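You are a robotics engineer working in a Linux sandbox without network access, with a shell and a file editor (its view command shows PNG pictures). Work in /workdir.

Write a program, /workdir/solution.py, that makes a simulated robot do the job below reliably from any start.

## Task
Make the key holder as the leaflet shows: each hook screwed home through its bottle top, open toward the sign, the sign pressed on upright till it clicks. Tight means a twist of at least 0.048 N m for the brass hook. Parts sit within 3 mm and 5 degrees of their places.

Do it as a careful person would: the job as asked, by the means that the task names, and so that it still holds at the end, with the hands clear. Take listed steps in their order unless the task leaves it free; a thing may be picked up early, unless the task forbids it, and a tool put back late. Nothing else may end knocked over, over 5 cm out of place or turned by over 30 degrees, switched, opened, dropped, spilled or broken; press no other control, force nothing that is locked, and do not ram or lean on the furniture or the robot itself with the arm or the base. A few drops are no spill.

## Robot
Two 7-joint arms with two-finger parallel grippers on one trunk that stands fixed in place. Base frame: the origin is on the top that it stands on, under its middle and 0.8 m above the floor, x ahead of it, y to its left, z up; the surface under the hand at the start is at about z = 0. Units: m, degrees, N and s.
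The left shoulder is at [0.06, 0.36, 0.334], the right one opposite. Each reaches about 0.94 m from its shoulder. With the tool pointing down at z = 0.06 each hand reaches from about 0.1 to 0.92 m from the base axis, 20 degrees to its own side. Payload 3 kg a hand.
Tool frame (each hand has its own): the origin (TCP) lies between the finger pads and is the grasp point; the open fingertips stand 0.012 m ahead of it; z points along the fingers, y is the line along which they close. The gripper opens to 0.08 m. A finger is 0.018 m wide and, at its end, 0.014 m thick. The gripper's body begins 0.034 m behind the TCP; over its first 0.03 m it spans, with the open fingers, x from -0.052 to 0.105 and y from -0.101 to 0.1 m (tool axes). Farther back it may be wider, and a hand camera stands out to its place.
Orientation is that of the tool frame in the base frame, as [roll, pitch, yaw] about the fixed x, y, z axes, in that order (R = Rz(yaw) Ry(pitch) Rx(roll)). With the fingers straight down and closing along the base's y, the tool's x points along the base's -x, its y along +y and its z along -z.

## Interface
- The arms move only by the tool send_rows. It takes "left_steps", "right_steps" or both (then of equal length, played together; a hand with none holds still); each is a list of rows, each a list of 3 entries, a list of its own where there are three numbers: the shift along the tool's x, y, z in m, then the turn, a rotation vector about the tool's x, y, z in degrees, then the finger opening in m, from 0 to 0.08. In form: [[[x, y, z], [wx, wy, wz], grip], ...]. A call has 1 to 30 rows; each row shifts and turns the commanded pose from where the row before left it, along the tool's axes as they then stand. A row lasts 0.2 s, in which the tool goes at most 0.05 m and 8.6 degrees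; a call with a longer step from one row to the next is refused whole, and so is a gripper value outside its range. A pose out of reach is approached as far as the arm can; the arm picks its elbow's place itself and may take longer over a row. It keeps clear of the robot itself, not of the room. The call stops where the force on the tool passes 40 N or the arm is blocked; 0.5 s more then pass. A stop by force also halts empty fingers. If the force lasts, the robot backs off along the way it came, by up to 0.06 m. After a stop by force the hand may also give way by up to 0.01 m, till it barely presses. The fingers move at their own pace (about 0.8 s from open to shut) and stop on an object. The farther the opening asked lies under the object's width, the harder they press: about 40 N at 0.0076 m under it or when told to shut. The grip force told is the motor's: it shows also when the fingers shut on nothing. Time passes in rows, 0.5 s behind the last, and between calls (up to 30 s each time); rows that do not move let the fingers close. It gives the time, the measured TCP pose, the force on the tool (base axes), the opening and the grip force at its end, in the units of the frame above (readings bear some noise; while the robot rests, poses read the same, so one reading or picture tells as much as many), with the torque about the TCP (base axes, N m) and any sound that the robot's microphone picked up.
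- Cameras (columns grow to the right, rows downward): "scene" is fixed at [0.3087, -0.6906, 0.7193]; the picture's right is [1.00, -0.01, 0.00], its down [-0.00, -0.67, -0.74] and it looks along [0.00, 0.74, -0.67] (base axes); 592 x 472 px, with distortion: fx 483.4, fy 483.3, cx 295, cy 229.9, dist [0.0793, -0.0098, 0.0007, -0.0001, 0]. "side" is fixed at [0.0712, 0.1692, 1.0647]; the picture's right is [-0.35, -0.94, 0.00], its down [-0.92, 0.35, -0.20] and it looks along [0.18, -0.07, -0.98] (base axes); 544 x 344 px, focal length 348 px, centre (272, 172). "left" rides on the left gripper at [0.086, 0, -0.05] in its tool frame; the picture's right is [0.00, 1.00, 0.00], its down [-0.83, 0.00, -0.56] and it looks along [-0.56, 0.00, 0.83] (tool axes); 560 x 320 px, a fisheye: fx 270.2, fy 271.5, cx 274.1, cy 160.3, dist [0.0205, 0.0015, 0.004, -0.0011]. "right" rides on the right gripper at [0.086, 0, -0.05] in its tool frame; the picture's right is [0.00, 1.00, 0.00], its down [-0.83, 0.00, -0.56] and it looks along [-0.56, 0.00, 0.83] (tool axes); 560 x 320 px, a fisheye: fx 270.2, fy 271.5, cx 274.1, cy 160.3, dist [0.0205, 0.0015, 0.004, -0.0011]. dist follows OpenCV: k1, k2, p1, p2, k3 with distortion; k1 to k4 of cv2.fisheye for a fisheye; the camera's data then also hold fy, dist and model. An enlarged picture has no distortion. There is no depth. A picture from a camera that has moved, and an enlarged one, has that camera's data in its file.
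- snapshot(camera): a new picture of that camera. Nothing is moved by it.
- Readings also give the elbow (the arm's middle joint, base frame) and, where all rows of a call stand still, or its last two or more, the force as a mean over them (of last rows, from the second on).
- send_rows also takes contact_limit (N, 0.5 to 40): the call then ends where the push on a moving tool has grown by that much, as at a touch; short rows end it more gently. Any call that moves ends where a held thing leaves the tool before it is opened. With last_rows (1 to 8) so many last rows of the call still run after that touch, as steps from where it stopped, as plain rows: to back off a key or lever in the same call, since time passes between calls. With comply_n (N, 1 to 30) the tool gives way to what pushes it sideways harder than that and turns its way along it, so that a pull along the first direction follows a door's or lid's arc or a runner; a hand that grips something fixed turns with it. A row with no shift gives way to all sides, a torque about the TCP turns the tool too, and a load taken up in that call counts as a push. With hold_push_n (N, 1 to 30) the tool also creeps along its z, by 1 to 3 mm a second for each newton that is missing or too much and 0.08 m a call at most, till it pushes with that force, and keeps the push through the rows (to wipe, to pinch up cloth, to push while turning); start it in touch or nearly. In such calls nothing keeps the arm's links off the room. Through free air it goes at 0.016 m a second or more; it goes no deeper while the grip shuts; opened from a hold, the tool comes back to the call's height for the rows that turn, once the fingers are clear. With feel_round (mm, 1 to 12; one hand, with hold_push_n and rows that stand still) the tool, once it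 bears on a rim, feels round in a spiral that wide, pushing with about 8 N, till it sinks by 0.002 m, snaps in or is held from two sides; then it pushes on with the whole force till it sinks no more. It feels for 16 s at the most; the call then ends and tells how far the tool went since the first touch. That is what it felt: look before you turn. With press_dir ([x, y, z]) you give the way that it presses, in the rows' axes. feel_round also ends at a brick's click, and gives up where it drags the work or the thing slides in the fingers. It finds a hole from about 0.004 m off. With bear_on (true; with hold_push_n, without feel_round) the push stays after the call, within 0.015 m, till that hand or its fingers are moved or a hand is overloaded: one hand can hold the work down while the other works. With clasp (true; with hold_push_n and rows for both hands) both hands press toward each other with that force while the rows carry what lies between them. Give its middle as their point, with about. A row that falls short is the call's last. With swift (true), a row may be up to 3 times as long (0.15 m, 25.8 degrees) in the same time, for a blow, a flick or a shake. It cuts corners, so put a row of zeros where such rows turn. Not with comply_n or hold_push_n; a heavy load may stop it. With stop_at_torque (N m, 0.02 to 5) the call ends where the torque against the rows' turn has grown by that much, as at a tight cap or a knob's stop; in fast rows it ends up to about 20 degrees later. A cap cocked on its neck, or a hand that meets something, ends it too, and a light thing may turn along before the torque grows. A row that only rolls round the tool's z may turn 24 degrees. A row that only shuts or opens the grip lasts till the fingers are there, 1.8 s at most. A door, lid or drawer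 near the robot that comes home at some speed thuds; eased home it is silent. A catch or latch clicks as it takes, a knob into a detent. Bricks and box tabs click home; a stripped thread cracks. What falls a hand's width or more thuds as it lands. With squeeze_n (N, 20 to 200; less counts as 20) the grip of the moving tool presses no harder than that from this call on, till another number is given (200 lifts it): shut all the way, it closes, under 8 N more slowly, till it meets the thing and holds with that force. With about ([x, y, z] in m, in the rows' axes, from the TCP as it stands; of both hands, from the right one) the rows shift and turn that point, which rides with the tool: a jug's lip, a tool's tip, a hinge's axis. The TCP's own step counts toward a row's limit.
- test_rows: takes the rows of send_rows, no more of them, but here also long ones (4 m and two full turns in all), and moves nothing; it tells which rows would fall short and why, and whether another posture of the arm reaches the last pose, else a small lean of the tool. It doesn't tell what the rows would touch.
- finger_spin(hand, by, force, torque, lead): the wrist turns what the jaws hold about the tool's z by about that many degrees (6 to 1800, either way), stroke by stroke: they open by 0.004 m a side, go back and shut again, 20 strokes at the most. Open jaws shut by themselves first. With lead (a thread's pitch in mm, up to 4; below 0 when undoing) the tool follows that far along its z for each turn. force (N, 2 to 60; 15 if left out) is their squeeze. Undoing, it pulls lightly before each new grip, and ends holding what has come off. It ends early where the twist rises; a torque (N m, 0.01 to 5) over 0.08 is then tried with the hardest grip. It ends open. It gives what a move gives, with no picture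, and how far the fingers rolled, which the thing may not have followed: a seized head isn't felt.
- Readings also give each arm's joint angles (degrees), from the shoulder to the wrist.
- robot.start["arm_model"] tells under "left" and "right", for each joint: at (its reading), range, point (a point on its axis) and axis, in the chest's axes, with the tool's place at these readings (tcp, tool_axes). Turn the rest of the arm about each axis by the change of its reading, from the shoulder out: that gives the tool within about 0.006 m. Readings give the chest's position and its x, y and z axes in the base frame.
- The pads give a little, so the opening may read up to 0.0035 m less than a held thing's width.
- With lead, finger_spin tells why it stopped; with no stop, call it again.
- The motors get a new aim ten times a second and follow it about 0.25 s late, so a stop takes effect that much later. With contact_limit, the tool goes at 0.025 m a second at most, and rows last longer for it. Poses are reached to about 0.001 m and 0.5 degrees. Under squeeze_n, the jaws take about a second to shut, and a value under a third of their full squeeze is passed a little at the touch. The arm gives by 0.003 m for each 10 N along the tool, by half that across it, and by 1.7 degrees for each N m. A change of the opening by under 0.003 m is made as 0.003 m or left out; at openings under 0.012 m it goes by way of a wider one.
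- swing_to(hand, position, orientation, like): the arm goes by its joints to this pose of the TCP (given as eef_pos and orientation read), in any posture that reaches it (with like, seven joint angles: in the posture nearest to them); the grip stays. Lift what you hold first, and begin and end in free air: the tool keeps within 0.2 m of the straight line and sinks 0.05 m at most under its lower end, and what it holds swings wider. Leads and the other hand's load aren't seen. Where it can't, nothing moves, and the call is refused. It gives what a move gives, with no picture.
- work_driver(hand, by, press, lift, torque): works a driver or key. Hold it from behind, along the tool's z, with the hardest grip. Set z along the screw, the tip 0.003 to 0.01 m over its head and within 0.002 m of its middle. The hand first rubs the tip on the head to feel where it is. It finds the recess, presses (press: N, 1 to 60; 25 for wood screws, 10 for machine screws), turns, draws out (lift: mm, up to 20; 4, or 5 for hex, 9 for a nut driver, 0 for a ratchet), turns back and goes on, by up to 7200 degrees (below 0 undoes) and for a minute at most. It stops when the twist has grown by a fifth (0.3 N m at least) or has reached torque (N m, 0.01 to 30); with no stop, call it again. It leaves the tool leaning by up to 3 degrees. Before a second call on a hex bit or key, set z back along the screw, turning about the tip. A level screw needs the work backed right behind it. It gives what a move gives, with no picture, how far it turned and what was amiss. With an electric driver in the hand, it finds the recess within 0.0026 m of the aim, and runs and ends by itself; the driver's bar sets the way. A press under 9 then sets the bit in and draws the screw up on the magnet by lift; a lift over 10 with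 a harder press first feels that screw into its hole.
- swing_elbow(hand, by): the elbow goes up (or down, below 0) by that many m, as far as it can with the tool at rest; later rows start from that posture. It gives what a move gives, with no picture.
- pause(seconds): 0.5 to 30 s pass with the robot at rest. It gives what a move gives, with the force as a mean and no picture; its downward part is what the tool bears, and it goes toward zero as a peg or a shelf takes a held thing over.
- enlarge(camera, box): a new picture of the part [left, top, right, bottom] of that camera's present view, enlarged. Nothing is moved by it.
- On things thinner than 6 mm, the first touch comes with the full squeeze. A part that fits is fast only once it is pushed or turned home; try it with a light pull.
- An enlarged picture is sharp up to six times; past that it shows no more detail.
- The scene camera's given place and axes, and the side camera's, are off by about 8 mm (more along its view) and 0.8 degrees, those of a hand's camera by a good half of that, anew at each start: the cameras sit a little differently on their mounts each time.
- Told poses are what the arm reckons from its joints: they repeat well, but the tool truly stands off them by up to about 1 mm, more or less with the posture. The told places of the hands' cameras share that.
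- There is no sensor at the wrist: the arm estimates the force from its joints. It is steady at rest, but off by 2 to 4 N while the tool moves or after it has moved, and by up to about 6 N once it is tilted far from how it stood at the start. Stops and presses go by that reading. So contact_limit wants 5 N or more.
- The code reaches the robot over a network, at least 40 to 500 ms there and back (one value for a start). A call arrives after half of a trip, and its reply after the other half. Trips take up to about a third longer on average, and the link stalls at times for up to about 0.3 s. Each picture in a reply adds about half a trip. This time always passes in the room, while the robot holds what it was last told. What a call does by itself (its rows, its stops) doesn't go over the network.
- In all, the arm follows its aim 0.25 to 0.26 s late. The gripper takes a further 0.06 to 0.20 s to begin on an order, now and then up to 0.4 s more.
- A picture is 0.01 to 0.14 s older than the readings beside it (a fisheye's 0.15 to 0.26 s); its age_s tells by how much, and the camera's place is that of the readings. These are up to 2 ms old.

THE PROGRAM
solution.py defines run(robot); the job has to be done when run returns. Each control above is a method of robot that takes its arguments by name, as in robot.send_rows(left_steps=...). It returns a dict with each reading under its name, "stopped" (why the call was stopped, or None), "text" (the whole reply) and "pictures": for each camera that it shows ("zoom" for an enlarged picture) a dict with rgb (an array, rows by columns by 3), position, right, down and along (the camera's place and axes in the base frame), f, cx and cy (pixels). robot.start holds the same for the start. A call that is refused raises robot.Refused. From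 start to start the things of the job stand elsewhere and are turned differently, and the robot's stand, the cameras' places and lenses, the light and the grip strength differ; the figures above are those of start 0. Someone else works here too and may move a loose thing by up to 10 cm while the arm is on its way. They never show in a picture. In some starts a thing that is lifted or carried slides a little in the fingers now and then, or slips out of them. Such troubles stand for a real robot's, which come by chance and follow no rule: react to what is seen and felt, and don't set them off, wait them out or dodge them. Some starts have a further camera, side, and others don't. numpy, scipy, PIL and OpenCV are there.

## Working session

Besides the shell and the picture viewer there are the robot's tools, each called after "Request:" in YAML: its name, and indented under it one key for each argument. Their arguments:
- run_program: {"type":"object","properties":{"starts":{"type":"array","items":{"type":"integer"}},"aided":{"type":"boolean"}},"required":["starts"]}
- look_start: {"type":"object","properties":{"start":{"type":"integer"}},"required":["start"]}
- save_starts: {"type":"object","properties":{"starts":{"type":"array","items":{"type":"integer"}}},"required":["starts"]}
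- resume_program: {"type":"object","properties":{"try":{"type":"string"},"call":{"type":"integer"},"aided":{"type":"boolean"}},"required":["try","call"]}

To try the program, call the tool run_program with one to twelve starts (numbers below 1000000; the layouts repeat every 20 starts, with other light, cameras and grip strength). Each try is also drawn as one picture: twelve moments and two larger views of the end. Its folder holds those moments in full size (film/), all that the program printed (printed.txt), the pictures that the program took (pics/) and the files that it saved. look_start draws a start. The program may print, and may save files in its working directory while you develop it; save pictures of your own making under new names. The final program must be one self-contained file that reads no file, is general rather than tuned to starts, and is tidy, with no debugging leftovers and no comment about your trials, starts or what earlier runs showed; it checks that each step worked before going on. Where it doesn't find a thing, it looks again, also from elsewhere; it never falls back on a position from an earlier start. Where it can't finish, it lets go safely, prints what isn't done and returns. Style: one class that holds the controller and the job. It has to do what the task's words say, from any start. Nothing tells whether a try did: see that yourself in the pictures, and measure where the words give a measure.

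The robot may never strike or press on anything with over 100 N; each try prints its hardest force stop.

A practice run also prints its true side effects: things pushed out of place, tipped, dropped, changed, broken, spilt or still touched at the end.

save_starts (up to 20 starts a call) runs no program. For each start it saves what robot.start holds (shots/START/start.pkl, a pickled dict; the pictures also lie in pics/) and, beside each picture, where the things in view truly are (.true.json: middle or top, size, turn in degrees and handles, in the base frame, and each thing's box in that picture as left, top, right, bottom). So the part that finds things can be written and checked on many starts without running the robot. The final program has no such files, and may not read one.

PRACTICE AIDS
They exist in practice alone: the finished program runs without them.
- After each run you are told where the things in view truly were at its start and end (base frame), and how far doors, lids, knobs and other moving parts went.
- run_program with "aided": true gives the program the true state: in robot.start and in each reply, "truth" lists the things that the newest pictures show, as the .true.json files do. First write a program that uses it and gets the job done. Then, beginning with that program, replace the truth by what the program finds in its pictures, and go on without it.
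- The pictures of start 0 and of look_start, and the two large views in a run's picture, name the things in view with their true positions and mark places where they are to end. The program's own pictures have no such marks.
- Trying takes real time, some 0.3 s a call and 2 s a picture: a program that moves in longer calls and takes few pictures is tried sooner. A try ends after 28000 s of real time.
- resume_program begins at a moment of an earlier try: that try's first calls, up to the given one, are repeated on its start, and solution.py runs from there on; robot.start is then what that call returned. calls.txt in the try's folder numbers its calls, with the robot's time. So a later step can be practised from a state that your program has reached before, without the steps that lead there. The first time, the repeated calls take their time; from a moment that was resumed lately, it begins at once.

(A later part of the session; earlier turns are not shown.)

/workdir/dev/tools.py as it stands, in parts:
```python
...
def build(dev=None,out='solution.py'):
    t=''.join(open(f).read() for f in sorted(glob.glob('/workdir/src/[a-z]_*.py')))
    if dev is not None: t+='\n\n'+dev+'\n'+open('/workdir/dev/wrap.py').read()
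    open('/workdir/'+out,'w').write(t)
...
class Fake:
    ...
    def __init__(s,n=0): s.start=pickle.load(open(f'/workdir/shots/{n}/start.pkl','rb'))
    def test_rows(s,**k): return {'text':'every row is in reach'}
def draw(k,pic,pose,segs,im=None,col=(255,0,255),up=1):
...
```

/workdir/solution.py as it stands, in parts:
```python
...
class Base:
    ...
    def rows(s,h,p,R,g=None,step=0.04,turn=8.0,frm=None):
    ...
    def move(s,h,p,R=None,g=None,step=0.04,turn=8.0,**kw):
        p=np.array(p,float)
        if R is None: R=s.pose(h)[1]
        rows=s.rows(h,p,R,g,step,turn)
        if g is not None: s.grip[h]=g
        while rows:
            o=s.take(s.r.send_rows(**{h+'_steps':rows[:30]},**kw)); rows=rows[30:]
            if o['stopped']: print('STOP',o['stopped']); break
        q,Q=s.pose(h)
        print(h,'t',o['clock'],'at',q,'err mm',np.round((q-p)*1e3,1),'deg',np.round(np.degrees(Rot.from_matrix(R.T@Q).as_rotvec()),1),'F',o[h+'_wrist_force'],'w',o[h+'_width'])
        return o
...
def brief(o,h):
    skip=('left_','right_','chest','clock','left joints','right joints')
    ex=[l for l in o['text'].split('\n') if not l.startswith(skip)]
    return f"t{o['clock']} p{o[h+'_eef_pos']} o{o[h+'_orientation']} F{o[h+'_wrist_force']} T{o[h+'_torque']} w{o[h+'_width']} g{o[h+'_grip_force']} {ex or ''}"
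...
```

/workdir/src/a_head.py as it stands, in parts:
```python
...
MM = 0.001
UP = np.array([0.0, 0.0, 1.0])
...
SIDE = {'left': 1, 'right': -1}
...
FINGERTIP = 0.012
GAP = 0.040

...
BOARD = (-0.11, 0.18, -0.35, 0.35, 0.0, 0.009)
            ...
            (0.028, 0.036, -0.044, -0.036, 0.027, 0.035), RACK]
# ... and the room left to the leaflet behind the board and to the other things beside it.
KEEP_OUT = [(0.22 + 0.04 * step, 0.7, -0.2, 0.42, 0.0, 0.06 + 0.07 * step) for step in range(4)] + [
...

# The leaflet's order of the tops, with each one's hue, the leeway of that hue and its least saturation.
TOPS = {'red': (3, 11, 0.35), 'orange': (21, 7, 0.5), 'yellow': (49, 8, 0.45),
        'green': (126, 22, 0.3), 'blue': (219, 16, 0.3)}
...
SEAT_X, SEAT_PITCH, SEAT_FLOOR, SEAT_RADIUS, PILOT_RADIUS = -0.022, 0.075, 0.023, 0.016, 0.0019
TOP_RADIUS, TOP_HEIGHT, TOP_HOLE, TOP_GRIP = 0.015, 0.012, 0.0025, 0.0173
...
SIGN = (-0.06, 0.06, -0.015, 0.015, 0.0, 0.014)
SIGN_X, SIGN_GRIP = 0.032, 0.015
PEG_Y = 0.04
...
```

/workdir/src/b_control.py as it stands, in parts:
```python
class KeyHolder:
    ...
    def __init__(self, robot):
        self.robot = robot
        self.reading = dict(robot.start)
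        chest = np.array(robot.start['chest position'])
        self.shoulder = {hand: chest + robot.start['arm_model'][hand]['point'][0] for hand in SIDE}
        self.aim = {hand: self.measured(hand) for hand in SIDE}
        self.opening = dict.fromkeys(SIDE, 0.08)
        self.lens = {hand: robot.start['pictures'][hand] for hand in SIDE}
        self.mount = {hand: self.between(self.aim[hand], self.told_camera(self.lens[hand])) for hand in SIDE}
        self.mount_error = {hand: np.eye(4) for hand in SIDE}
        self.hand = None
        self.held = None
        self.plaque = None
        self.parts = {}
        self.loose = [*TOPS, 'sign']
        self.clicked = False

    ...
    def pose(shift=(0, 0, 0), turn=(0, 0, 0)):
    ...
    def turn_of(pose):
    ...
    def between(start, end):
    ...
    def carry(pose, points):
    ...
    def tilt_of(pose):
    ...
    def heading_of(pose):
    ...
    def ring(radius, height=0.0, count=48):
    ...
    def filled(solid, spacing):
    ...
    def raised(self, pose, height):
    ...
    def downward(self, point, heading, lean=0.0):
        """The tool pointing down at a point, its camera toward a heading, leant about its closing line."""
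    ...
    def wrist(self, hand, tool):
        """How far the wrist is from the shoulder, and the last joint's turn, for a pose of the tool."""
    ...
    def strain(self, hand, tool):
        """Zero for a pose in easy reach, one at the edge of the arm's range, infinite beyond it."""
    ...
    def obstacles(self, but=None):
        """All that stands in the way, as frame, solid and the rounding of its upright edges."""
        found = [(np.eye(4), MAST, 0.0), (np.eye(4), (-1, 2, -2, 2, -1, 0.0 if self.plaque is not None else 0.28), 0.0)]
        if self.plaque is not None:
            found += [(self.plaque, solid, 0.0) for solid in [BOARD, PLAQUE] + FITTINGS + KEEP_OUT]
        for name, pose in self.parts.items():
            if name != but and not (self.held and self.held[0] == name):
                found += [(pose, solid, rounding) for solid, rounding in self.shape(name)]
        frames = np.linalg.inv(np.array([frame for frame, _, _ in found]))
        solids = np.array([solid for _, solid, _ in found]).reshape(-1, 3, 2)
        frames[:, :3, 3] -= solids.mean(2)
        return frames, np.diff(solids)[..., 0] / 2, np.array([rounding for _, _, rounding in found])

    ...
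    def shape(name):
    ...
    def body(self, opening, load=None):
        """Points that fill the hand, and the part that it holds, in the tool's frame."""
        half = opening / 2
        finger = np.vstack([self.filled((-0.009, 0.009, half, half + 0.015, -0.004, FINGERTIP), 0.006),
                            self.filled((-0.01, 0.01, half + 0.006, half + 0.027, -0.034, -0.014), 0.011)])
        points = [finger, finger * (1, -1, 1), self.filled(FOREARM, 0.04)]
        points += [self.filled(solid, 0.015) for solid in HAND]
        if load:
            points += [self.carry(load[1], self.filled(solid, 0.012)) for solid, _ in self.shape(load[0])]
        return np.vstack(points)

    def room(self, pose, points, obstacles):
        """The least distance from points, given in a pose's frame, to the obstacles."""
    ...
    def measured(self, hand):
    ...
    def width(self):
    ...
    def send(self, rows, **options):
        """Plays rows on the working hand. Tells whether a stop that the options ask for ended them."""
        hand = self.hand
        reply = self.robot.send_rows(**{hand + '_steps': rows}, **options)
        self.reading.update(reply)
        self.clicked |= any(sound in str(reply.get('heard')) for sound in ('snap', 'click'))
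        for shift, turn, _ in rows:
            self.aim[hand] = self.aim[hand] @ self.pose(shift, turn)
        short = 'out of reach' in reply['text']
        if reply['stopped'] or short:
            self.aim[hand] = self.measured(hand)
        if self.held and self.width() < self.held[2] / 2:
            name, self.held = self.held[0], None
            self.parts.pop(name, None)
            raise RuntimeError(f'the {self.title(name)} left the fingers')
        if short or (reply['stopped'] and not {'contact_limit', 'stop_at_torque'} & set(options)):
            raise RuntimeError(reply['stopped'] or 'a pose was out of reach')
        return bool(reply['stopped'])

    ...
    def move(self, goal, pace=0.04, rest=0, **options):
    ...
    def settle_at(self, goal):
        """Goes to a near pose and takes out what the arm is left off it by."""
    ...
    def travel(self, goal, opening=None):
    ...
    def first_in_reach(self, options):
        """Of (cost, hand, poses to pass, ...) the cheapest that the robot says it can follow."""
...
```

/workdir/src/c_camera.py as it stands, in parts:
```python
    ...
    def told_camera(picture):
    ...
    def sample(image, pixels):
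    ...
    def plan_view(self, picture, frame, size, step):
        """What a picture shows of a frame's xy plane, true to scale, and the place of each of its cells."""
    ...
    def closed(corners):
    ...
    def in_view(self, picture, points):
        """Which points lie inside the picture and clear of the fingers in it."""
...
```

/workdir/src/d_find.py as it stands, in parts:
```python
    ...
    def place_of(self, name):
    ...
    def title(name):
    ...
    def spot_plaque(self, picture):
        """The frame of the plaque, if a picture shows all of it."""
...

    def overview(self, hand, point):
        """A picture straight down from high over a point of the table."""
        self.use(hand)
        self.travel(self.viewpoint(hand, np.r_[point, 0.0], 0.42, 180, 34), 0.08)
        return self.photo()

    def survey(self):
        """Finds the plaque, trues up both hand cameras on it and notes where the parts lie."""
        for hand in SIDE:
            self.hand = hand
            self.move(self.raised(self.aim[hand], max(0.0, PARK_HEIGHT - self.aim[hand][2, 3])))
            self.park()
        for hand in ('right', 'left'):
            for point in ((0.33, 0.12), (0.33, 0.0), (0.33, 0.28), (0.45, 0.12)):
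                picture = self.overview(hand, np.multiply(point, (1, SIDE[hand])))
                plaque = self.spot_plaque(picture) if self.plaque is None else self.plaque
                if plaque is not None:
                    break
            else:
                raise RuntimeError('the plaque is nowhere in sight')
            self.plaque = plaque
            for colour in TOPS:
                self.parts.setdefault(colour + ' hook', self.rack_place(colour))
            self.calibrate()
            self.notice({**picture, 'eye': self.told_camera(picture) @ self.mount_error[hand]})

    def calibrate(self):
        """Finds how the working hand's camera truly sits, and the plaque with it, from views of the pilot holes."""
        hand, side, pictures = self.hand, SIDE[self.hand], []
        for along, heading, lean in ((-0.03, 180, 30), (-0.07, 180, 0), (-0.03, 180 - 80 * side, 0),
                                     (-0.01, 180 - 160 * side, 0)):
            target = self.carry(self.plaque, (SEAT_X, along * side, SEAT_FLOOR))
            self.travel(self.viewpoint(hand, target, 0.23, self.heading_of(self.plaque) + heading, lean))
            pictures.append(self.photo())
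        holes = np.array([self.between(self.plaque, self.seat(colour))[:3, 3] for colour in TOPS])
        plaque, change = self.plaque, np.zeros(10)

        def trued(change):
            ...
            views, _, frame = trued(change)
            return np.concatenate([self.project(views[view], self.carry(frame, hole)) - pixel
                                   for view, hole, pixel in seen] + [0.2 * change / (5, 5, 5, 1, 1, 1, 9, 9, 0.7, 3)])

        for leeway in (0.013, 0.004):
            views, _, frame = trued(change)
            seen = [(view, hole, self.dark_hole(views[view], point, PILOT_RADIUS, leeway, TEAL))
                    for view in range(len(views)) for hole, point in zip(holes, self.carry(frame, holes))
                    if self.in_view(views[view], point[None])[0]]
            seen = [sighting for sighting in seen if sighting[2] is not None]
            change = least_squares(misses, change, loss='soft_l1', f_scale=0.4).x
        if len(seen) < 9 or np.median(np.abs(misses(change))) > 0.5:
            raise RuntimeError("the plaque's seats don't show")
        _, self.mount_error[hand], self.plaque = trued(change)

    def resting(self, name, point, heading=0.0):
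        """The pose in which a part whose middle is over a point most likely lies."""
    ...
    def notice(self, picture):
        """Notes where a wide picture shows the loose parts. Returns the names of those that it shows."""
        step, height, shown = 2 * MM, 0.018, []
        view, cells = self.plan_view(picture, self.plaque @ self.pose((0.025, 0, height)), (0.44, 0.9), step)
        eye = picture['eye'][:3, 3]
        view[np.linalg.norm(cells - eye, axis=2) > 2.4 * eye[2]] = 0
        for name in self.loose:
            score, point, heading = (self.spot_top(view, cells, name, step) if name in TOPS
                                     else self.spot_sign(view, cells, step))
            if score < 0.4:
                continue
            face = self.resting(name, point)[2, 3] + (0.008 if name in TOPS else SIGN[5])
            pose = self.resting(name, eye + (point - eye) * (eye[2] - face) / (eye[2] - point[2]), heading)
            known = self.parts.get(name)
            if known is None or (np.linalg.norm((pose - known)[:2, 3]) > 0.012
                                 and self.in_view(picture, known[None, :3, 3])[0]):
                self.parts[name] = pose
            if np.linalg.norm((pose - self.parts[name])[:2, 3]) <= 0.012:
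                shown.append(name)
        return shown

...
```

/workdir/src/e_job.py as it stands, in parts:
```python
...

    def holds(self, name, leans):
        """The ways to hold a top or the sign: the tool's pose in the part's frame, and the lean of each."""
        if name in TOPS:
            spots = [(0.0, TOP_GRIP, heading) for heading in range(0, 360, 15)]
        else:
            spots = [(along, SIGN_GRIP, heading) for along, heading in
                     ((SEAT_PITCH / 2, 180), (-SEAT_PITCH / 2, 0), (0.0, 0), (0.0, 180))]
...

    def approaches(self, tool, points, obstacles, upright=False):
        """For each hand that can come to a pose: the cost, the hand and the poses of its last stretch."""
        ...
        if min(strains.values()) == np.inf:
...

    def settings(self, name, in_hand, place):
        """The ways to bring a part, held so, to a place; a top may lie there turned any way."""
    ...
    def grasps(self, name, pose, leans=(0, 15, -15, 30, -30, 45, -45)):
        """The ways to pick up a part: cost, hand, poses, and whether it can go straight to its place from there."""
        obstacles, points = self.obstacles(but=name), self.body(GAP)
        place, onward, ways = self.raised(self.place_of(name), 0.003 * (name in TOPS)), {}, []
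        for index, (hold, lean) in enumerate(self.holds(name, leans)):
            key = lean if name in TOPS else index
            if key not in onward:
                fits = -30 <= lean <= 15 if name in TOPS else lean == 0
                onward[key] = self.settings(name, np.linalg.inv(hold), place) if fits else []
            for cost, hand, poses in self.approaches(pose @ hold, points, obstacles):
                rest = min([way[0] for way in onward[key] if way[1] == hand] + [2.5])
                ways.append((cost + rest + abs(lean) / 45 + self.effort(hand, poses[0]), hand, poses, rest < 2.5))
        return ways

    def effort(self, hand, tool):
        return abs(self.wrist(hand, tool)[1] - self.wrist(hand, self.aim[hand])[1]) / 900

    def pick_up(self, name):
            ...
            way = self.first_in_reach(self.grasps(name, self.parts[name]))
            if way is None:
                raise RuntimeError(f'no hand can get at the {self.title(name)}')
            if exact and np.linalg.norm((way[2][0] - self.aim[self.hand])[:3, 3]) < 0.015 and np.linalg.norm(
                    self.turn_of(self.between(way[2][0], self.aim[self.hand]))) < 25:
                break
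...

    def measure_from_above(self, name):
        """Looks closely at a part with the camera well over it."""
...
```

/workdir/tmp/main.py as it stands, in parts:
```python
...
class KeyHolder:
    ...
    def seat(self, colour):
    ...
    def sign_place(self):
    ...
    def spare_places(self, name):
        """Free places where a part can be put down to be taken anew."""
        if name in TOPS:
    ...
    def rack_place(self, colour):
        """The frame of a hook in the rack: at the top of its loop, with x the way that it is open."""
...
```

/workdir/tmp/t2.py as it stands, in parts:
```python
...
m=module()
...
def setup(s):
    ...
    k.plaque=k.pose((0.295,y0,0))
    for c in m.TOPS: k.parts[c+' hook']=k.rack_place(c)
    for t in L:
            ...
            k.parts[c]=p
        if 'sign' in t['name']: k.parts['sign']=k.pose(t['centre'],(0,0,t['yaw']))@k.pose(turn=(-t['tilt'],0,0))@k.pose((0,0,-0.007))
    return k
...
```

```bash
cd /workdir && python3 - <<'P'
import re
def sub(f,a,b):
    s=open(f).read(); assert a in s,(f,a); open(f,'w').write(s.replace(a,b))
h='src/a_head.py'
s=open(h).read()
a=s[s.index("# ... and the room left"):s.index("# The leaflet's order")]
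sub(h,a,'''# ... and the room left to the tools and other things on either side of the board.
KEEP_OUT = [(0.09, 0.7, -1.0, -0.46, 0.0, 0.23), (-0.11, 0.09, -1.0, -0.48, 0.0, 0.035),
            (-0.15, 0.7, 0.45, 1.0, 0.0, 0.035)]
# The leaflet, from the middle of its foot, and how far it leans back.
LEAFLET, LEAFLET_LEAN = (-0.005, 0.3, -0.23, 0.23, -0.1, 0.315), 28

''')
sub(h,"GAP = 0.040","GAP = 0.038")
sub(h,"SIGN_X, SIGN_GRIP = 0.032, 0.015","SIGN_X, SIGN_GRIP = 0.032, 0.016")
b='src/b_control.py'
sub(b,"        self.plaque = None\n","        self.plaque = None\n        self.leaflet = None\n")
sub(b,"FITTINGS + KEEP_OUT]\n","FITTINGS + KEEP_OUT]\n            found.append((self.leaflet @ self.pose(turn=(0, LEAFLET_LEAN, 0)), LEAFLET, 0.0))\n")
sub(b,"half, half + 0.015, -0.004","half, half + 0.0145, -0.004")
d='src/d_find.py'
sub(d,"    def overview(self",'''    def spot_leaflet(self, picture):
        """The frame at the middle of the leaflet's foot; right behind the board if a picture doesn't show it."""
        view, cells = self.plan_view(picture, self.plaque @ self.pose((0.37, 0.1, 0)), (0.36, 0.9), 3 * MM)
        dimmest = view.min(2)
        pale = (dimmest > 0.5 * np.percentile(dimmest, 97)) & (dimmest > 0.6 * view.max(2))
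        pale &= self.in_view(picture, cells.reshape(-1, 3)).reshape(pale.shape)
        pale = cv2.morphologyEx(pale.astype(np.uint8), cv2.MORPH_OPEN, np.ones((3, 3)))
        pale = cv2.morphologyEx(pale, cv2.MORPH_CLOSE, np.ones((5, 5)))
        for blob in cv2.findContours(pale, cv2.RETR_EXTERNAL, cv2.CHAIN_APPROX_SIMPLE)[0]:
            corners = cv2.approxPolyDP(cv2.convexHull(blob), 3, True)[:, 0]
            for first, last in self.closed(cells[corners[:, 1], corners[:, 0]]):
                along = first - last
                foot = self.pose((first + last) / 2, (np.degrees(np.arctan2(along[1], along[0])) - 90) * UP)
                turn = self.heading_of(self.between(self.plaque, foot))
                if abs(np.linalg.norm(along) - 0.42) < 0.04 and abs(turn) < 35:
                    return foot
        return self.plaque @ self.pose((BOARD[1] + 0.04, 0.12, 0))

    def overview(self''')
sub(d,'''        for hand in ('right', 'left'):
            for point in ((0.33, 0.12), (0.33, 0.0), (0.33, 0.28), (0.45, 0.12)):
                picture = self.overview(hand, np.multiply(point, (1, SIDE[hand])))
                plaque = self.spot_plaque(picture) if self.plaque is None else self.plaque
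                if plaque is not None:
                    break
            else:
                raise RuntimeError('the plaque is nowhere in sight')
            self.plaque = plaque
            for colour in TOPS:
                self.parts.setdefault(colour + ' hook', self.rack_place(colour))
            self.calibrate()
            self.notice({**picture, 'eye': self.told_camera(picture) @ self.mount_error[hand]})
''','''        behind = self.overview('left', (0.52, 0.12))
        for point in ((0.33, 0.12), (0.33, -0.05), (0.33, 0.3), (0.45, 0.0)):
            picture = self.overview('left', point)
            self.plaque = self.spot_plaque(picture)
            if self.plaque is not None:
                break
        else:
            raise RuntimeError('the plaque is nowhere in sight')
        self.leaflet = self.spot_leaflet(behind)
        self.parts = {colour + ' hook': self.rack_place(colour) for colour in TOPS}
        self.calibrate(picture)
        self.calibrate(self.overview('right', self.carry(self.plaque, (0.03, -0.15, 0))[:2]))
        self.parts.update({colour + ' hook': self.rack_place(colour) for colour in TOPS})
''')
sub(d,'''    def calibrate(self):
        """Finds how the working hand's camera truly sits, and the plaque with it, from views of the pilot holes."""
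''','''    def calibrate(self, overview):
        """Finds how the hand's camera truly sits from views of the pilot holes, then reads its overview."""
''')
sub(d,'''        _, self.mount_error[hand], self.plaque = trued(change)
''','''        _, self.mount_error[hand], self.plaque = trued(change)
        self.notice({**overview, 'eye': self.told_camera(overview) @ self.mount_error[hand]})
''')
e='src/e_job.py'
s=open(e).read()
a=s[s.index("    def holds"):s.index("    def approaches")]
sub(e,a,'''    def holds(self, name, pose, leans):
        """The ways to hold a part: the tool's pose in its frame, the cost, and whether it can be fitted held so."""
        if name in TOPS:
            return [(self.downward(TOP_GRIP * UP, heading, lean), abs(lean) / 45, -15 <= lean <= 30)
                    for lean in leans for heading in range(0, 360, 15)]
        rolls = (0, 8, -8) if self.tilt_of(pose) > 8 else (0,)
        return [(self.downward((along, 0, SIGN_GRIP + rise + abs(lean) * 0.07 * MM), heading, lean)
                 @ self.pose(turn=(roll, 0, 0)), abs(lean) / 45 + abs(roll) / 16 + rise / 0.004,
                 along != 0 and lean == roll == 0)
                for along, heading in ((SEAT_PITCH / 2, 180), (-SEAT_PITCH / 2, 0), (0, 0), (0, 180))
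                for lean in leans for roll in rolls for rise in (0, 0.002, 0.004)]

''')
a=s[s.index("        place, onward, ways ="):s.index("    def effort")]
sub(e,a,'''        place, onward, ways = self.raised(self.place_of(name), 0.003 * (name in TOPS)), {}, []
        for index, (hold, awkward, fits) in enumerate(self.holds(name, pose, leans)):
            key = index // 24 if name in TOPS else index
            for cost, hand, poses in self.approaches(pose @ hold, points, obstacles):
                if key not in onward:
                    onward[key] = self.settings(name, np.linalg.inv(hold), place) if fits else []
                rest = min([way[0] for way in onward[key] if way[1] == hand] + [2.5])
                ways.append((cost + awkward + rest + self.effort(hand, poses[0]), hand, poses, rest < 2.5))
        return ways

''')
sub(e,'''            if way is None:
                raise RuntimeError(f'no hand can get at the {self.title(name)}')
''','''            if way is None:
                exact = self.slide_free(name) if exact else self.measure_from_above(name)
                continue
''')
sub(e,"    def measure_from_above",'''    def slide_free(self, name):
        """Slides a part that the fingers can't get round to a place where they can. Tells if it was then measured."""
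        start, obstacles, shut = self.parts[name], self.obstacles(but=name), self.body(0.0)
        solid = self.shape(name)[0][0]
        part = self.ring(TOP_RADIUS, 0.006, 16) if name in TOPS else self.filled(solid[:4] + (0.006, 0.006), 0.01)
        face, ways = self.carry(start, solid[5] * UP) + FINGERTIP * UP, []
        for shift in np.vstack([self.ring(length, count=12) for length in (0.016, 0.03, 0.05)]):
            end = self.resting(name, start[:3, 3] + shift, self.heading_of(start))
            x, y, z = self.between(self.plaque, end)[:3, 3]
            if not (BOARD[0] + 0.006 < x < BOARD[1] - 0.006 and abs(y) < BOARD[3] - 0.02 and z < start[2, 3] + 0.004):
                continue
            if min(self.room(self.pose(-shift * share) @ end, part, obstacles) for share in (0, 0.25, 0.5, 0.75)) < MM:
                continue
            onward = min([way[0] for way in self.grasps(name, end, (0,))] + [np.inf])
            for heading in range(0, 360, 15) if onward < np.inf else ():
                tool = self.downward(face, heading)
                slid = self.pose(shift) @ tool
                ways += [(cost + onward + 20 * np.linalg.norm(shift) + self.strain(hand, slid), hand, poses + [slid], end)
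                         for cost, hand, poses in self.approaches(tool, shut, obstacles)
                         if self.room(slid, shut, obstacles) > 0.003]
        way = self.first_in_reach(ways)
        if way is None:
            raise RuntimeError(f'no hand can get at the {self.title(name)}')
        above, _, touch, slid = way[2]
        self.travel(above, 0.0)
        self.settle_at(self.raised(touch, 0.009))
        self.move(self.raised(touch, -0.003), 0.0015, contact_limit=6)
        self.move(self.pose((slid - touch)[:3, 3]) @ self.aim[self.hand], 0.004, hold_push_n=6)
        self.aim[self.hand] = self.measured(self.hand)
        self.move(self.raised(slid, 0.055), 0.02)
        self.parts[name] = way[3]
        return self.measure_from_above(name)

    def measure_from_above''')
sub('tmp/t2.py',"    for c in m.TOPS: k.parts[c+' hook']","""    lf=[t for t in L if 'leaflet' in t['name']][0]; k.leaflet=k.pose((*lf['centre'][:2],0),(0,0,lf['yaw']+90))@k.pose((-0.0965,0,0))
    for c in m.TOPS: k.parts[c+' hook']""")
sub('tmp/t2.py',"k.pose(turn=(-t['tilt'],0,0))","k.pose(turn=(-t['tilt'],0,0))")
P
python3 tmp/t2.py
```

```text
0 red:112 c1.2 r t0 l0 D | ora:14 c3.3 l t44 l15 D | yel:94 c0.3 r t0 l0 D | gre:86 c0.5 r t0 l0 D | blu:105 c2.5 r t0 l0 R | sig:66 c0.6 l t0 l0 D 9.1
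1 red:72 c1.2 r t0 l0 D | ora:13 c3.1 l t31 l0 R | yel:38 c0.5 l t0 l0 D | gre:17 c1.7 l t0 l0 D | blu:71 c0.9 r t0 l0 D | sig:62 c0.5 l t0 l0 D 9.8
2 red:142 c0.3 r t0 l0 D | ora:26 c1.4 l t28 l0 D | yel:NONE | gre:110 c2.5 r t0 l0 R | blu:12 c3.7 r t16 l15 R | sig:27 c3.2 l t0 l0 R 6.4
3 red:12 c2.5 r t16 l15 D | ora:101 c0.3 l t0 l0 D | yel:75 c0.6 l t0 l0 D | gre:80 c0.3 l t0 l0 D | blu:22 c3.1 r t31 l0 R | sig:6 c3.6 r t15 l15 R 7.3
4 red:99 c0.3 r t0 l0 D | ora:103 c0.3 r t0 l0 D | yel:14 c0.7 l t0 l0 D | gre:22 c0.3 l t0 l0 D | blu:58 c1.2 l t0 l0 D | sig:63 c0.5 l t0 l0 D 8.1
5 red:117 c1.3 r t0 l0 D | ora:92 c0.3 r t0 l0 D | yel:86 c0.3 r t0 l0 D | gre:5 c3.9 r t11 l30 R | blu:10 c3.8 r t8 l30 D | sig:33 c0.6 l t0 l0 D 6.0
6 red:108 c0.3 r t0 l0 D | ora:115 c0.3 l t0 l0 D | yel:99 c0.3 r t0 l0 D | gre:42 c0.4 l t0 l0 D | blu:99 c2.5 r t0 l0 R | sig:39 c0.5 l t0 l0 D 7.1
7 red:46 c2.5 l t0 l0 R | ora:89 c0.3 r t0 l0 D | yel:92 c0.3 r t0 l0 D | gre:9 c3.8 r t14 l45 R | blu:96 c2.6 l t15 l15 D | sig:29 c3.0 l t0 l0 R 4.2
8 red:151 c0.3 r t0 l0 D | ora:18 c0.3 l t0 l0 D | yel:91 c0.9 r t0 l0 D | gre:93 c2.5 r t0 l0 R | blu:119 c2.5 r t0 l0 R | sig:9 c4.1 l t15 l15 R 5.5
9 red:7 c4.4 r t8 l45 R | ora:34 c0.3 l t0 l0 D | yel:135 c0.9 l t0 l0 D | gre:116 c2.5 r t0 l0 R | blu:144 c0.3 l t0 l0 D | sig:18 c4.3 r t15 l15 R 6.4
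10 red:77 c0.3 r t0 l0 D | ora:26 c0.9 r t29 l0 D | yel:86 c0.3 r t0 l0 D | gre:92 c0.5 r t0 l0 D | blu:13 c2.0 l t19 l15 D | sig:66 c1.0 l t0 l0 D 4.5
11 red:116 c0.3 r t0 l0 D | ora:77 c0.3 r t0 l0 D | yel:16 c2.4 r t11 l15 D | gre:51 c0.3 l t0 l0 D | blu:114 c2.5 r t0 l0 R | sig:NONE 4.5
12 red:12 c3.2 r t1 l30 D | ora:26 c0.9 r t33 l0 D | yel:64 c0.4 l t0 l0 D | gre:45 c0.6 r t0 l0 D | blu:90 c2.5 r t0 l0 R | sig:8 c6.7 l t32 l31 R 5.5
13 red:59 c0.3 r t0 l0 D | ora:12 c3.8 r t16 l45 R | yel:12 c1.0 l t41 l0 D | gre:3 c0.7 l t0 l0 D | blu:94 c2.5 r t0 l0 R | sig:48 c0.8 l t0 l0 D 4.3
14 red:55 c0.3 r t0 l0 D | ora:72 c0.3 r t0 l0 D | yel:89 c0.3 r t0 l0 D | gre:95 c0.5 r t0 l0 D | blu:19 c1.2 l t29 l0 D | sig:26 c3.3 r t0 l0 R 5.1
15 red:35 c0.3 r t0 l0 D | ora:19 c1.5 l t33 l0 D | yel:108 c0.3 r t0 l0 D | gre:91 c0.5 r t0 l0 D | blu:21 c2.5 r t18 l15 D | sig:27 c2.9 l t0 l0 R 4.2
16 red:22 c2.8 l t13 l15 D | ora:106 c0.3 r t0 l0 D | yel:27 c0.3 r t0 l0 D | gre:12 c3.3 r t9 l30 D | blu:95 c2.5 r t0 l0 R | sig:69 c0.6 l t0 l0 D 4.9
17 red:131 c0.3 r t0 l0 D | ora:115 c0.3 r t0 l0 D | yel:42 c0.3 l t0 l0 D | gre:11 c3.6 r t8 l30 R | blu:99 c2.5 r t0 l0 R | sig:18 c4.0 r t0 l0 R 4.8
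18 red:79 c2.5 l t0 l0 R | ora:65 c0.5 r t0 l0 D | yel:23 c0.7 r t0 l0 D | gre:90 c0.8 r t0 l0 D | blu:17 c2.1 r t18 l15 D | sig:63 c1.2 r t0 l0 D 5.4
19 red:16 c3.3 l t34 l0 R | ora:62 c0.3 r t0 l0 D | yel:87 c0.3 r t0 l0 D | gre:3 c4.8 r t9 l45 R | blu:14 c1.3 l t26 l0 D | sig:54 c0.6 l t0 l0 D 5.6
```

```bash
cd /workdir && cat > dev/wrap.py <<'P'
# ---------------- dev wrapper (not part of the final file) ----------------
import pickle, time, traceback
_Base = KeyHolder
class Dev(_Base):
    n = 0
    truth = {}
    def log(s, *a): print('[%.0f]' % s.reading['clock'], *a, flush=True)
    def keep(s, kind, picture, **kw):
        Dev.n += 1
        pic = {k: v for k, v in picture.items() if k != 'rgb'}
        pic['png'] = cv2.imencode('.png', picture['rgb'])[1]
        pickle.dump(dict(kind=kind, pic=pic, hand=s.hand, width=s.width(), plaque=s.plaque, parts=dict(s.parts), held=s.held,
                         loose=list(s.loose), err=s.mount_error[s.hand], truth=s.reading.get('truth'), **kw), open('d%03d_%s.pkl' % (Dev.n, kind), 'wb'))
        return Dev.n
    def true(s, name, near=None):
        key = {'sign': 'white sign'}.get(name, 'drilled %s top' % name if name in TOPS else 'hook' if 'hook' in name else name)
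        c = [t for t in s.reading.get('truth') or [] if key in t['name'] and 'centre' in t]
        if near is not None: c.sort(key=lambda t: np.linalg.norm(np.array(t['centre'][:2]) - near[:2]))
        return c[0] if c else None
    def cmp(s, name, pose):
        if pose is None: return 'NONE truth %s' % ((s.true(name) or {}).get('centre'),)
        c = s.carry(pose, (0, 0, 0.006 if name in TOPS else 0.007)); t = s.true(name)
        out = '%s tilt %.1f' % (np.round(c * 1e3, 1), s.tilt_of(pose)) + (' yaw %.1f' % s.heading_of(pose) if name == 'sign' else '')
        if t: out += ' err %s ttilt %s' % (np.round((c - t['centre']) * 1e3, 1), t['tilt']) + (' tyaw %s' % t['yaw'] if name == 'sign' else '')
        return out
    def photo(s, points=None):
        a = s.measured(s.hand); p = super().photo(points); d = np.linalg.norm((p['tool'] - a)[:3, 3])
        if d > 0.0005: s.log('  drift at photo %.1f mm' % (d * 1e3))
        return p
    def fit(s, *a, **k):
        r = super().fit(*a, **k); s.share = r[1]; return r
    def fit_top(s, picture, colour, *a, **k):
        s.share = -1; r = super().fit_top(picture, colour, *a, **k); n = s.keep('top', picture, colour=colour, args=a, kw=k, res=r)
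        s.log(' #%d top' % n, colour, 'held' if s.held else '', s.cmp(colour, r), 'share %.2f' % s.share,
              ('slid %s' % np.round(s.between(a[0], r)[:3, 3] * 1e3, 1)) if s.held and r is not None else ''); return r
    def fit_seat(s, picture, colour):
        r = super().fit_seat(picture, colour); s.keep('seat', picture, colour=colour, res=r)
        s.log('  seat', None if r is None else np.round((r - s.seat(colour))[:3, 3] * 1e3, 1), 'share %.2f' % s.share); return r
    def fit_sign(s, picture, *a):
        s.share = -1; r = super().fit_sign(picture, *a); n = s.keep('sign', picture, args=a, res=r)
        s.log(' #%d sign' % n, 'held' if s.held else '', s.cmp('sign', r), 'share %.2f' % s.share); return r
    def fit_pegs(s, picture):
        r = super().fit_pegs(picture); n = s.keep('pegs', picture, res=r)
        s.log(' #%d pegs' % n, None if r is None else (np.round((r - s.sign_place())[:3, 3] * 1e3, 1), round(s.heading_of(r), 2))); return r
    def spot_leaflet(s, picture):
        r = super().spot_leaflet(picture); s.keep('leaflet', picture, res=r); s.log('leaflet', np.round(r[:2, 3], 3), round(s.heading_of(r))); return r
    def notice(s, picture):
        b = dict(s.parts); s.keep('wide', picture); r = super().notice(picture)
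        ch = [n for n in s.parts if n not in b or s.parts[n] is not b[n]]
        for n in ch: s.log('  noticed', n, s.cmp(n, s.parts[n]))
        return r
    def calibrate(s, o):
        super().calibrate(o); e = s.mount_error[s.hand]; t = s.true('plaque')
        s.log('cal', s.hand, np.round(e[:3, 3] * 1e3, 1), np.round(s.turn_of(e), 2), 'plaque', np.round(s.plaque[:3, 3] * 1e3, 1), round(s.heading_of(s.plaque), 2))
    def reaches(s, poses):
        poses2 = poses[::-1][::len(poses) // 28 + 1][::-1]
        t = s.robot.test_rows(**{s.hand + '_steps': s.rows(poses2)})['text']; ok = 'every row is in reach' in t
        if not ok: s.log('  no reach', s.hand, np.round(poses[-1][:3, 3], 3), 'tilt %.0f' % s.tilt_of(poses[-1]), np.round(s.wrist(s.hand, poses[-1]), 2), len(poses2), t[:230].replace('\n', ' '))
        return ok
    def send(s, rows, **o):
        goal = s.aim[s.hand]
        for a, b, _ in rows: goal = goal @ s.pose(a, b)
        try: return super().send(rows, **o)
        finally:
            r = s.reading; m = s.measured(s.hand); h = s.hand
            ex = [l for l in r['text'].split('\n') if not l.startswith(('left_', 'right_', 'chest', 'clock', 'left joints', 'right joints'))]
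            if VERBOSE or r['stopped'] or 'out of reach' in r['text'] or 'heard' in r['text'] or 'contact_limit' in o:
                s.log('   ', h[0], len(rows), o or '', 'at', np.round(m[:3, 3] * 1e3, 1), 'off', np.round((m - goal)[:3, 3] * 1e3, 1), 'F', r[h + '_wrist_force'], 'w', r[h + '_width'], ' '.join(ex)[:200])
            s.reading.pop('heard', None)
    def attempt(s, step, *a, **k):
        s.log('==', step.__name__, *a); r = super().attempt(step, *a, **k); s.log('== ->', r); return r
    def put_down(s): s.log(' put down'); return super().put_down()
    def slide_free(s, n): s.log(' slide free', n); return super().slide_free(n)
    def search(s, n): s.log(' search', n); return super().search(n)
    def pick_up(s, n):
        r = super().pick_up(n)
        if r is not None: s.log(' picked', n, s.hand, 'direct' if r else 'relay', 'tilt %.0f lean %.0f' % (s.tilt_of(s.aim[s.hand]), s.tilt_of(s.held[1])), 'w', s.width())
        return r
    def fix_hook(s, c):
        return super().fix_hook(c) if c in HOOKS else True

def run(robot):
    k = Dev(robot)
    if 'SCRIPT' in globals(): return SCRIPT(k)
    k.run()
P
python3 dev/tools.py "VERBOSE=0; HOOKS=[]" && python3 -c "import ast;ast.parse(open('/workdir/solution.py').read())"
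```

```text
(no output)
```

Request:
run_program:
  starts: [0]
  aided: true

```text
start 0: the program crashed; ended at 14 s after 8 calls; force stops 0; side effects: none; picture: runs/015_start0/film.png
truly, at the start (base frame, m): drilled red top middle [0.417, 0.331, 0.015], turned 70.0 degrees; drilled orange top middle [0.335, 0.367, 0.012], turned -54.0 degrees; drilled yellow top middle [0.199, 0.3, 0.015], turned -75.0 degrees; drilled green top middle [0.202, 0.217, 0.015], turned 52.0 degrees; drilled blue top middle [0.329, 0.286, 0.015], turned 120.0 degrees; brass hook middle [0.425, 0.16, 0.061], turned -90.0 degrees; brass hook middle [0.425, 0.085, 0.061], turned -90.0 degrees; brass hook middle [0.425, 0.01, 0.061], turned -90.0 degrees; brass hook middle [0.425, -0.065, 0.061], turned -90.0 degrees; brass hook middle [0.425, -0.14, 0.061], turned -90.0 degrees; white sign middle [0.27, -0.3, 0.016], turned -152.0 degrees; key holder leaflet middle [0.661, 0.158, 0.133], turned -78.0 degrees; wooden hanger middle [0.668, 0.649, 0.006], turned -88.0 degrees; silver top board middle [0.36, 0.645, 0.024], turned -89.0 degrees; key holder board middle [0.33, 0.01, 0.017], turned -90.0 degrees; teal plaque middle [0.295, 0.01, 0.022], turned -90.0 degrees
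truly, at the end (base frame, m): drilled red top middle [0.417, 0.331, 0.015], turned 70.0 degrees; drilled orange top middle [0.335, 0.367, 0.012], turned -54.0 degrees; drilled yellow top middle [0.199, 0.3, 0.015], turned -75.0 degrees; drilled green top middle [0.202, 0.217, 0.015], turned 52.0 degrees; drilled blue top middle [0.329, 0.286, 0.015], turned 120.0 degrees; brass hook middle [0.425, 0.16, 0.061], turned -90.0 degrees; brass hook middle [0.425, 0.085, 0.061], turned -90.0 degrees; brass hook middle [0.425, 0.01, 0.061], turned -90.0 degrees; brass hook middle [0.425, -0.065, 0.061], turned -90.0 degrees; brass hook middle [0.425, -0.14, 0.061], turned -90.0 degrees; white sign middle [0.27, -0.3, 0.016], turned -152.0 degrees; bit holder middle [0.57, -0.551, 0.189], turned to 0.0 degrees (shut 0.0, open 360.0); cordless screwdriver middle [0.488, -0.507, 0.13], turned -28.0 degrees; screwdriver trigger middle [0.498, -0.512, 0.14], slid to -0.0 (shut 0.0, open 0.008); orange spray button middle [0.77, -0.47, 0.19], slid to -0.0 (shut 0.0, open 0.003); teal plaque middle [0.295, 0.01, 0.022], turned -90.0 degrees
truly, parts that move: orange spray button slides from 0 (shut) to 3 (open) mm: -0 at the start, -0 to -0 on the way, -0 at the end; silver spray button slides from 0 (shut) to 3 (open) mm: -0 at the start, -0 to -0 on the way, -0 at the end; screwdriver trigger slides from 0 (shut) to 8 (open) mm: -0 at the start, -0 to -0 on the way, -0 at the end; bit holder turns from 0 (shut) to 360 (open) degrees: 0 at the start, 0 to 0 on the way, 0 at the end
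Traceback (most recent call last):
  File "solution.py", line 1242, in run
    k.run()
    ~~~~~^^
  File "solution.py", line 1146, in run
    undone = self.work()
  File "solution.py", line 1136, in work
    self.survey()
    ~~~~~~~~~~~^^
  File "solution.py", line 705, in survey
    self.leaflet = self.spot_leaflet(behind)
                   ~~~~~~~~~~~~~~~~~^^^^^^^^
  File "solution.py", line 1203, in spot_leaflet
    r = super().spot_leaflet(picture); s.keep('leaflet', picture, res=r); s.log('leaflet', np.round(r[:2, 3], 3), round(s.heading_of(r))); return r
  File "solution.py", line 672, in spot_leaflet
    pale &= self.in_view(picture, cells.reshape(-1, 3)).reshape(pale.shape)
            ~~~~~~~~~~~~^^^^^^^^^^^^^^^^^^^^^^^^^^^^^^^
  File "solution.py", line 468, in in_view
    return np.all((pixels > 3) & (pixels < np.subtract(size, 4)), 1) & (self.sample(covered, pixels[None])[0] == 0)
                                                                        ~~~~~~~~~~~^^^^^^^^^^^^^^^^^^^^^^^
  File "solution.py", line 376, in sample
    return cv2.remap(image, pixels[..., 0], pixels[..., 1], cv2.INTER_LINEAR)
           ~~~~~~~~~^^^^^^^^^^^^^^^^^^^^^^^^^^^^^^^^^^^^^^^^^^^^^^^^^^^^^^^^^
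cv2.error: OpenCV(4.12.0) /io/opencv/modules/imgproc/src/imgwarp.cpp:1713: error: (-215:Assertion failed) dst.cols < SHRT_MAX && dst.rows < SHRT_MAX && src.cols < SHRT_MAX && src.rows < SHRT_MAX in function 'remap'
```

```bash
cd /workdir && cat > dev/ed.py <<'P'
def sub(f,a,b):
    f='/workdir/src/'+f if '/' not in f else f
    s=open(f).read(); assert s.count(a)>=1,(f,a); open(f,'w').write(s.replace(a,b))
def part(f,a,b,new):
    """replace from marker a up to (not including) marker b"""
    f='/workdir/src/'+f if '/' not in f else f
    s=open(f).read(); i=s.index(a); j=s.index(b,i+1) if b else len(s); open(f,'w').write(s[:i]+new+s[j:])
P
python3 - <<'P'
import sys; sys.path.insert(0,'/workdir/dev')
from ed import *
sub('c_camera.py',"""        return np.all((pixels > 3) & (pixels < np.subtract(size, 4)), 1) & (self.sample(covered, pixels[None])[0] == 0)
""","""        inside = np.clip(pixels, 3, np.subtract(size, 4))
        return np.all(inside == pixels, -1) & (covered[inside[..., 1].astype(int), inside[..., 0].astype(int)] == 0)
""")
sub('d_find.py',"self.in_view(picture, cells.reshape(-1, 3)).reshape(pale.shape)","self.in_view(picture, cells)")
sub('d_find.py',"self.in_view(views[view], point[None])[0]","self.in_view(views[view], point)")
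sub('d_find.py',"self.in_view(picture, known[None, :3, 3])[0]","self.in_view(picture, known[:3, 3])")
P
python3 dev/tools.py "VERBOSE=0; HOOKS=[]"; wc -l solution.py src/*
```

```text
  1243 solution.py
    69 src/a_head.py
   273 src/b_control.py
   298 src/c_camera.py
   193 src/d_find.py
   274 src/e_job.py
     9 src/f_hook.py
    39 src/g_run.py
  2398 total
```

Request:
run_program:
  starts: [0]
  aided: true

```text
start 0: the program crashed; ended at 308 s after 299 calls; force stops 0; side effects: keys top yellow is still touched; picture: runs/016_start0/film.png
truly, at the start (base frame, m): drilled red top middle [0.417, 0.331, 0.015], turned 70.0 degrees; drilled orange top middle [0.335, 0.367, 0.012], turned -54.0 degrees; drilled yellow top middle [0.199, 0.3, 0.015], turned -75.0 degrees; drilled green top middle [0.202, 0.217, 0.015], turned 52.0 degrees; drilled blue top middle [0.329, 0.286, 0.015], turned 120.0 degrees; brass hook middle [0.425, 0.16, 0.061], turned -90.0 degrees; brass hook middle [0.425, 0.085, 0.061], turned -90.0 degrees; brass hook middle [0.425, 0.01, 0.061], turned -90.0 degrees; brass hook middle [0.425, -0.065, 0.061], turned -90.0 degrees; brass hook middle [0.425, -0.14, 0.061], turned -90.0 degrees; white sign middle [0.27, -0.3, 0.016], turned -152.0 degrees; key holder leaflet middle [0.661, 0.158, 0.133], turned -78.0 degrees; wooden hanger middle [0.668, 0.649, 0.006], turned -88.0 degrees; silver top board middle [0.36, 0.645, 0.024], turned -89.0 degrees; key holder board middle [0.33, 0.01, 0.017], turned -90.0 degrees; teal plaque middle [0.295, 0.01, 0.022], turned -90.0 degrees
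truly, at the end (base frame, m): drilled red top middle [0.273, 0.159, 0.029], turned 69.0 degrees; drilled orange top middle [0.273, 0.085, 0.029], turned -132.0 degrees; drilled yellow top middle [0.274, 0.009, 0.067], turned -90.0 degrees; drilled green top middle [0.202, 0.217, 0.015], turned 52.0 degrees; drilled blue top middle [0.329, 0.286, 0.015], turned 120.0 degrees; brass hook middle [0.425, 0.16, 0.061], turned -90.0 degrees; brass hook middle [0.425, 0.085, 0.061], turned -90.0 degrees; brass hook middle [0.425, 0.01, 0.061], turned -90.0 degrees; brass hook middle [0.425, -0.065, 0.061], turned -90.0 degrees; brass hook middle [0.425, -0.14, 0.061], turned -90.0 degrees; white sign middle [0.27, -0.3, 0.016], turned -152.0 degrees; teal plaque middle [0.295, 0.01, 0.022], turned -90.0 degrees; key holder board middle [0.33, 0.01, 0.017], turned -90.0 degrees; wooden batten middle [0.355, 0.53, 0.01], turned -89.0 degrees; silver top board middle [0.36, 0.646, 0.024], turned -89.0 degrees; key holder leaflet middle [0.661, 0.158, 0.133], turned -78.0 degrees
truly, parts that move: orange spray button slides from 0 (shut) to 3 (open) mm: -0 at the start, -0 to -0 on the way, -0 at the end; silver spray button slides from 0 (shut) to 3 (open) mm: -0 at the start, -0 to -0 on the way, -0 at the end; screwdriver trigger slides from 0 (shut) to 8 (open) mm: -0 at the start, -0 to -0 on the way, -0 at the end
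 301.6  25. ] off [-0.1  0.4 -0.7] F [-1.1, -0.4, -0.7] w 0.0378 
[305]  picked yellow right direct tilt 15 lean 15 w 0.0288
solution.py:441: RuntimeWarning: divide by zero encountered in divide
  depth = (rim[row, column] - value[near]) / (rim[row, column] - smooth[row, column])
solution.py:441: RuntimeWarning: invalid value encountered in divide
  depth = (rim[row, column] - value[near]) / (rim[row, column] - smooth[row, column])
Traceback (most recent call last):
  File "solution.py", line 1243, in run
    k.run()
    ~~~~~^^
  File "solution.py", line 1147, in run
    undone = self.work()
  File "solution.py", line 1139, in work
    if not (self.attempt(self.seat_top, name) if name in TOPS else self.attempt(self.mount_sign)):
            ~~~~~~~~~~~~^^^^^^^^^^^^^^^^^^^^^
  File "solution.py", line 1229, in attempt
    s.log('==', step.__name__, *a); r = super().attempt(step, *a, **k); s.log('== ->', r); return r
                                        ~~~~~~~~~~~~~~~^^^^^^^^^^^^^^^
  File "solution.py", line 1129, in attempt
    if step(*arguments):
       ~~~~^^^^^^^^^^^^
  File "solution.py", line 1025, in seat_top
    if not (direct and self.bring(self.raised(self.seat(colour), 0.003), 0.035) and self.lower_top(colour)):
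                                                                                    ~~~~~~~~~~~~~~^^^^^^^^
  File "solution.py", line 1035, in lower_top
    top = self.fit_top(picture, colour, guess, 0.008, 24, (4, 4, 3, 10, 10, 0.01))
  File "solution.py", line 1191, in fit_top
    s.share = -1; r = super().fit_top(picture, colour, *a, **k); n = s.keep('top', picture, colour=colour, args=a, kw=k, res=r)
                      ~~~~~~~~~~~~~~~^^^^^^^^^^^^^^^^^^^^^^^^^^
  File "solution.py", line 562, in fit_top
    start = self.best_of(picture, poses, rims, np.tile(np.cross(UP, circle), (2, 1)),
  File "solution.py", line 529, in best_of
    image = cv2.GaussianBlur(self.contrast(picture), (0, 0), 0.45 * scale)
cv2.error: OpenCV(4.12.0) /io/opencv/modules/imgproc/src/smooth.dispatch.cpp:293: error: (-215:Assertion failed) ksize.width > 0 && ksize.width % 2 == 1 && ksize.height > 0 && ksize.height % 2 == 1 in function 'createGaussianKernels'
```

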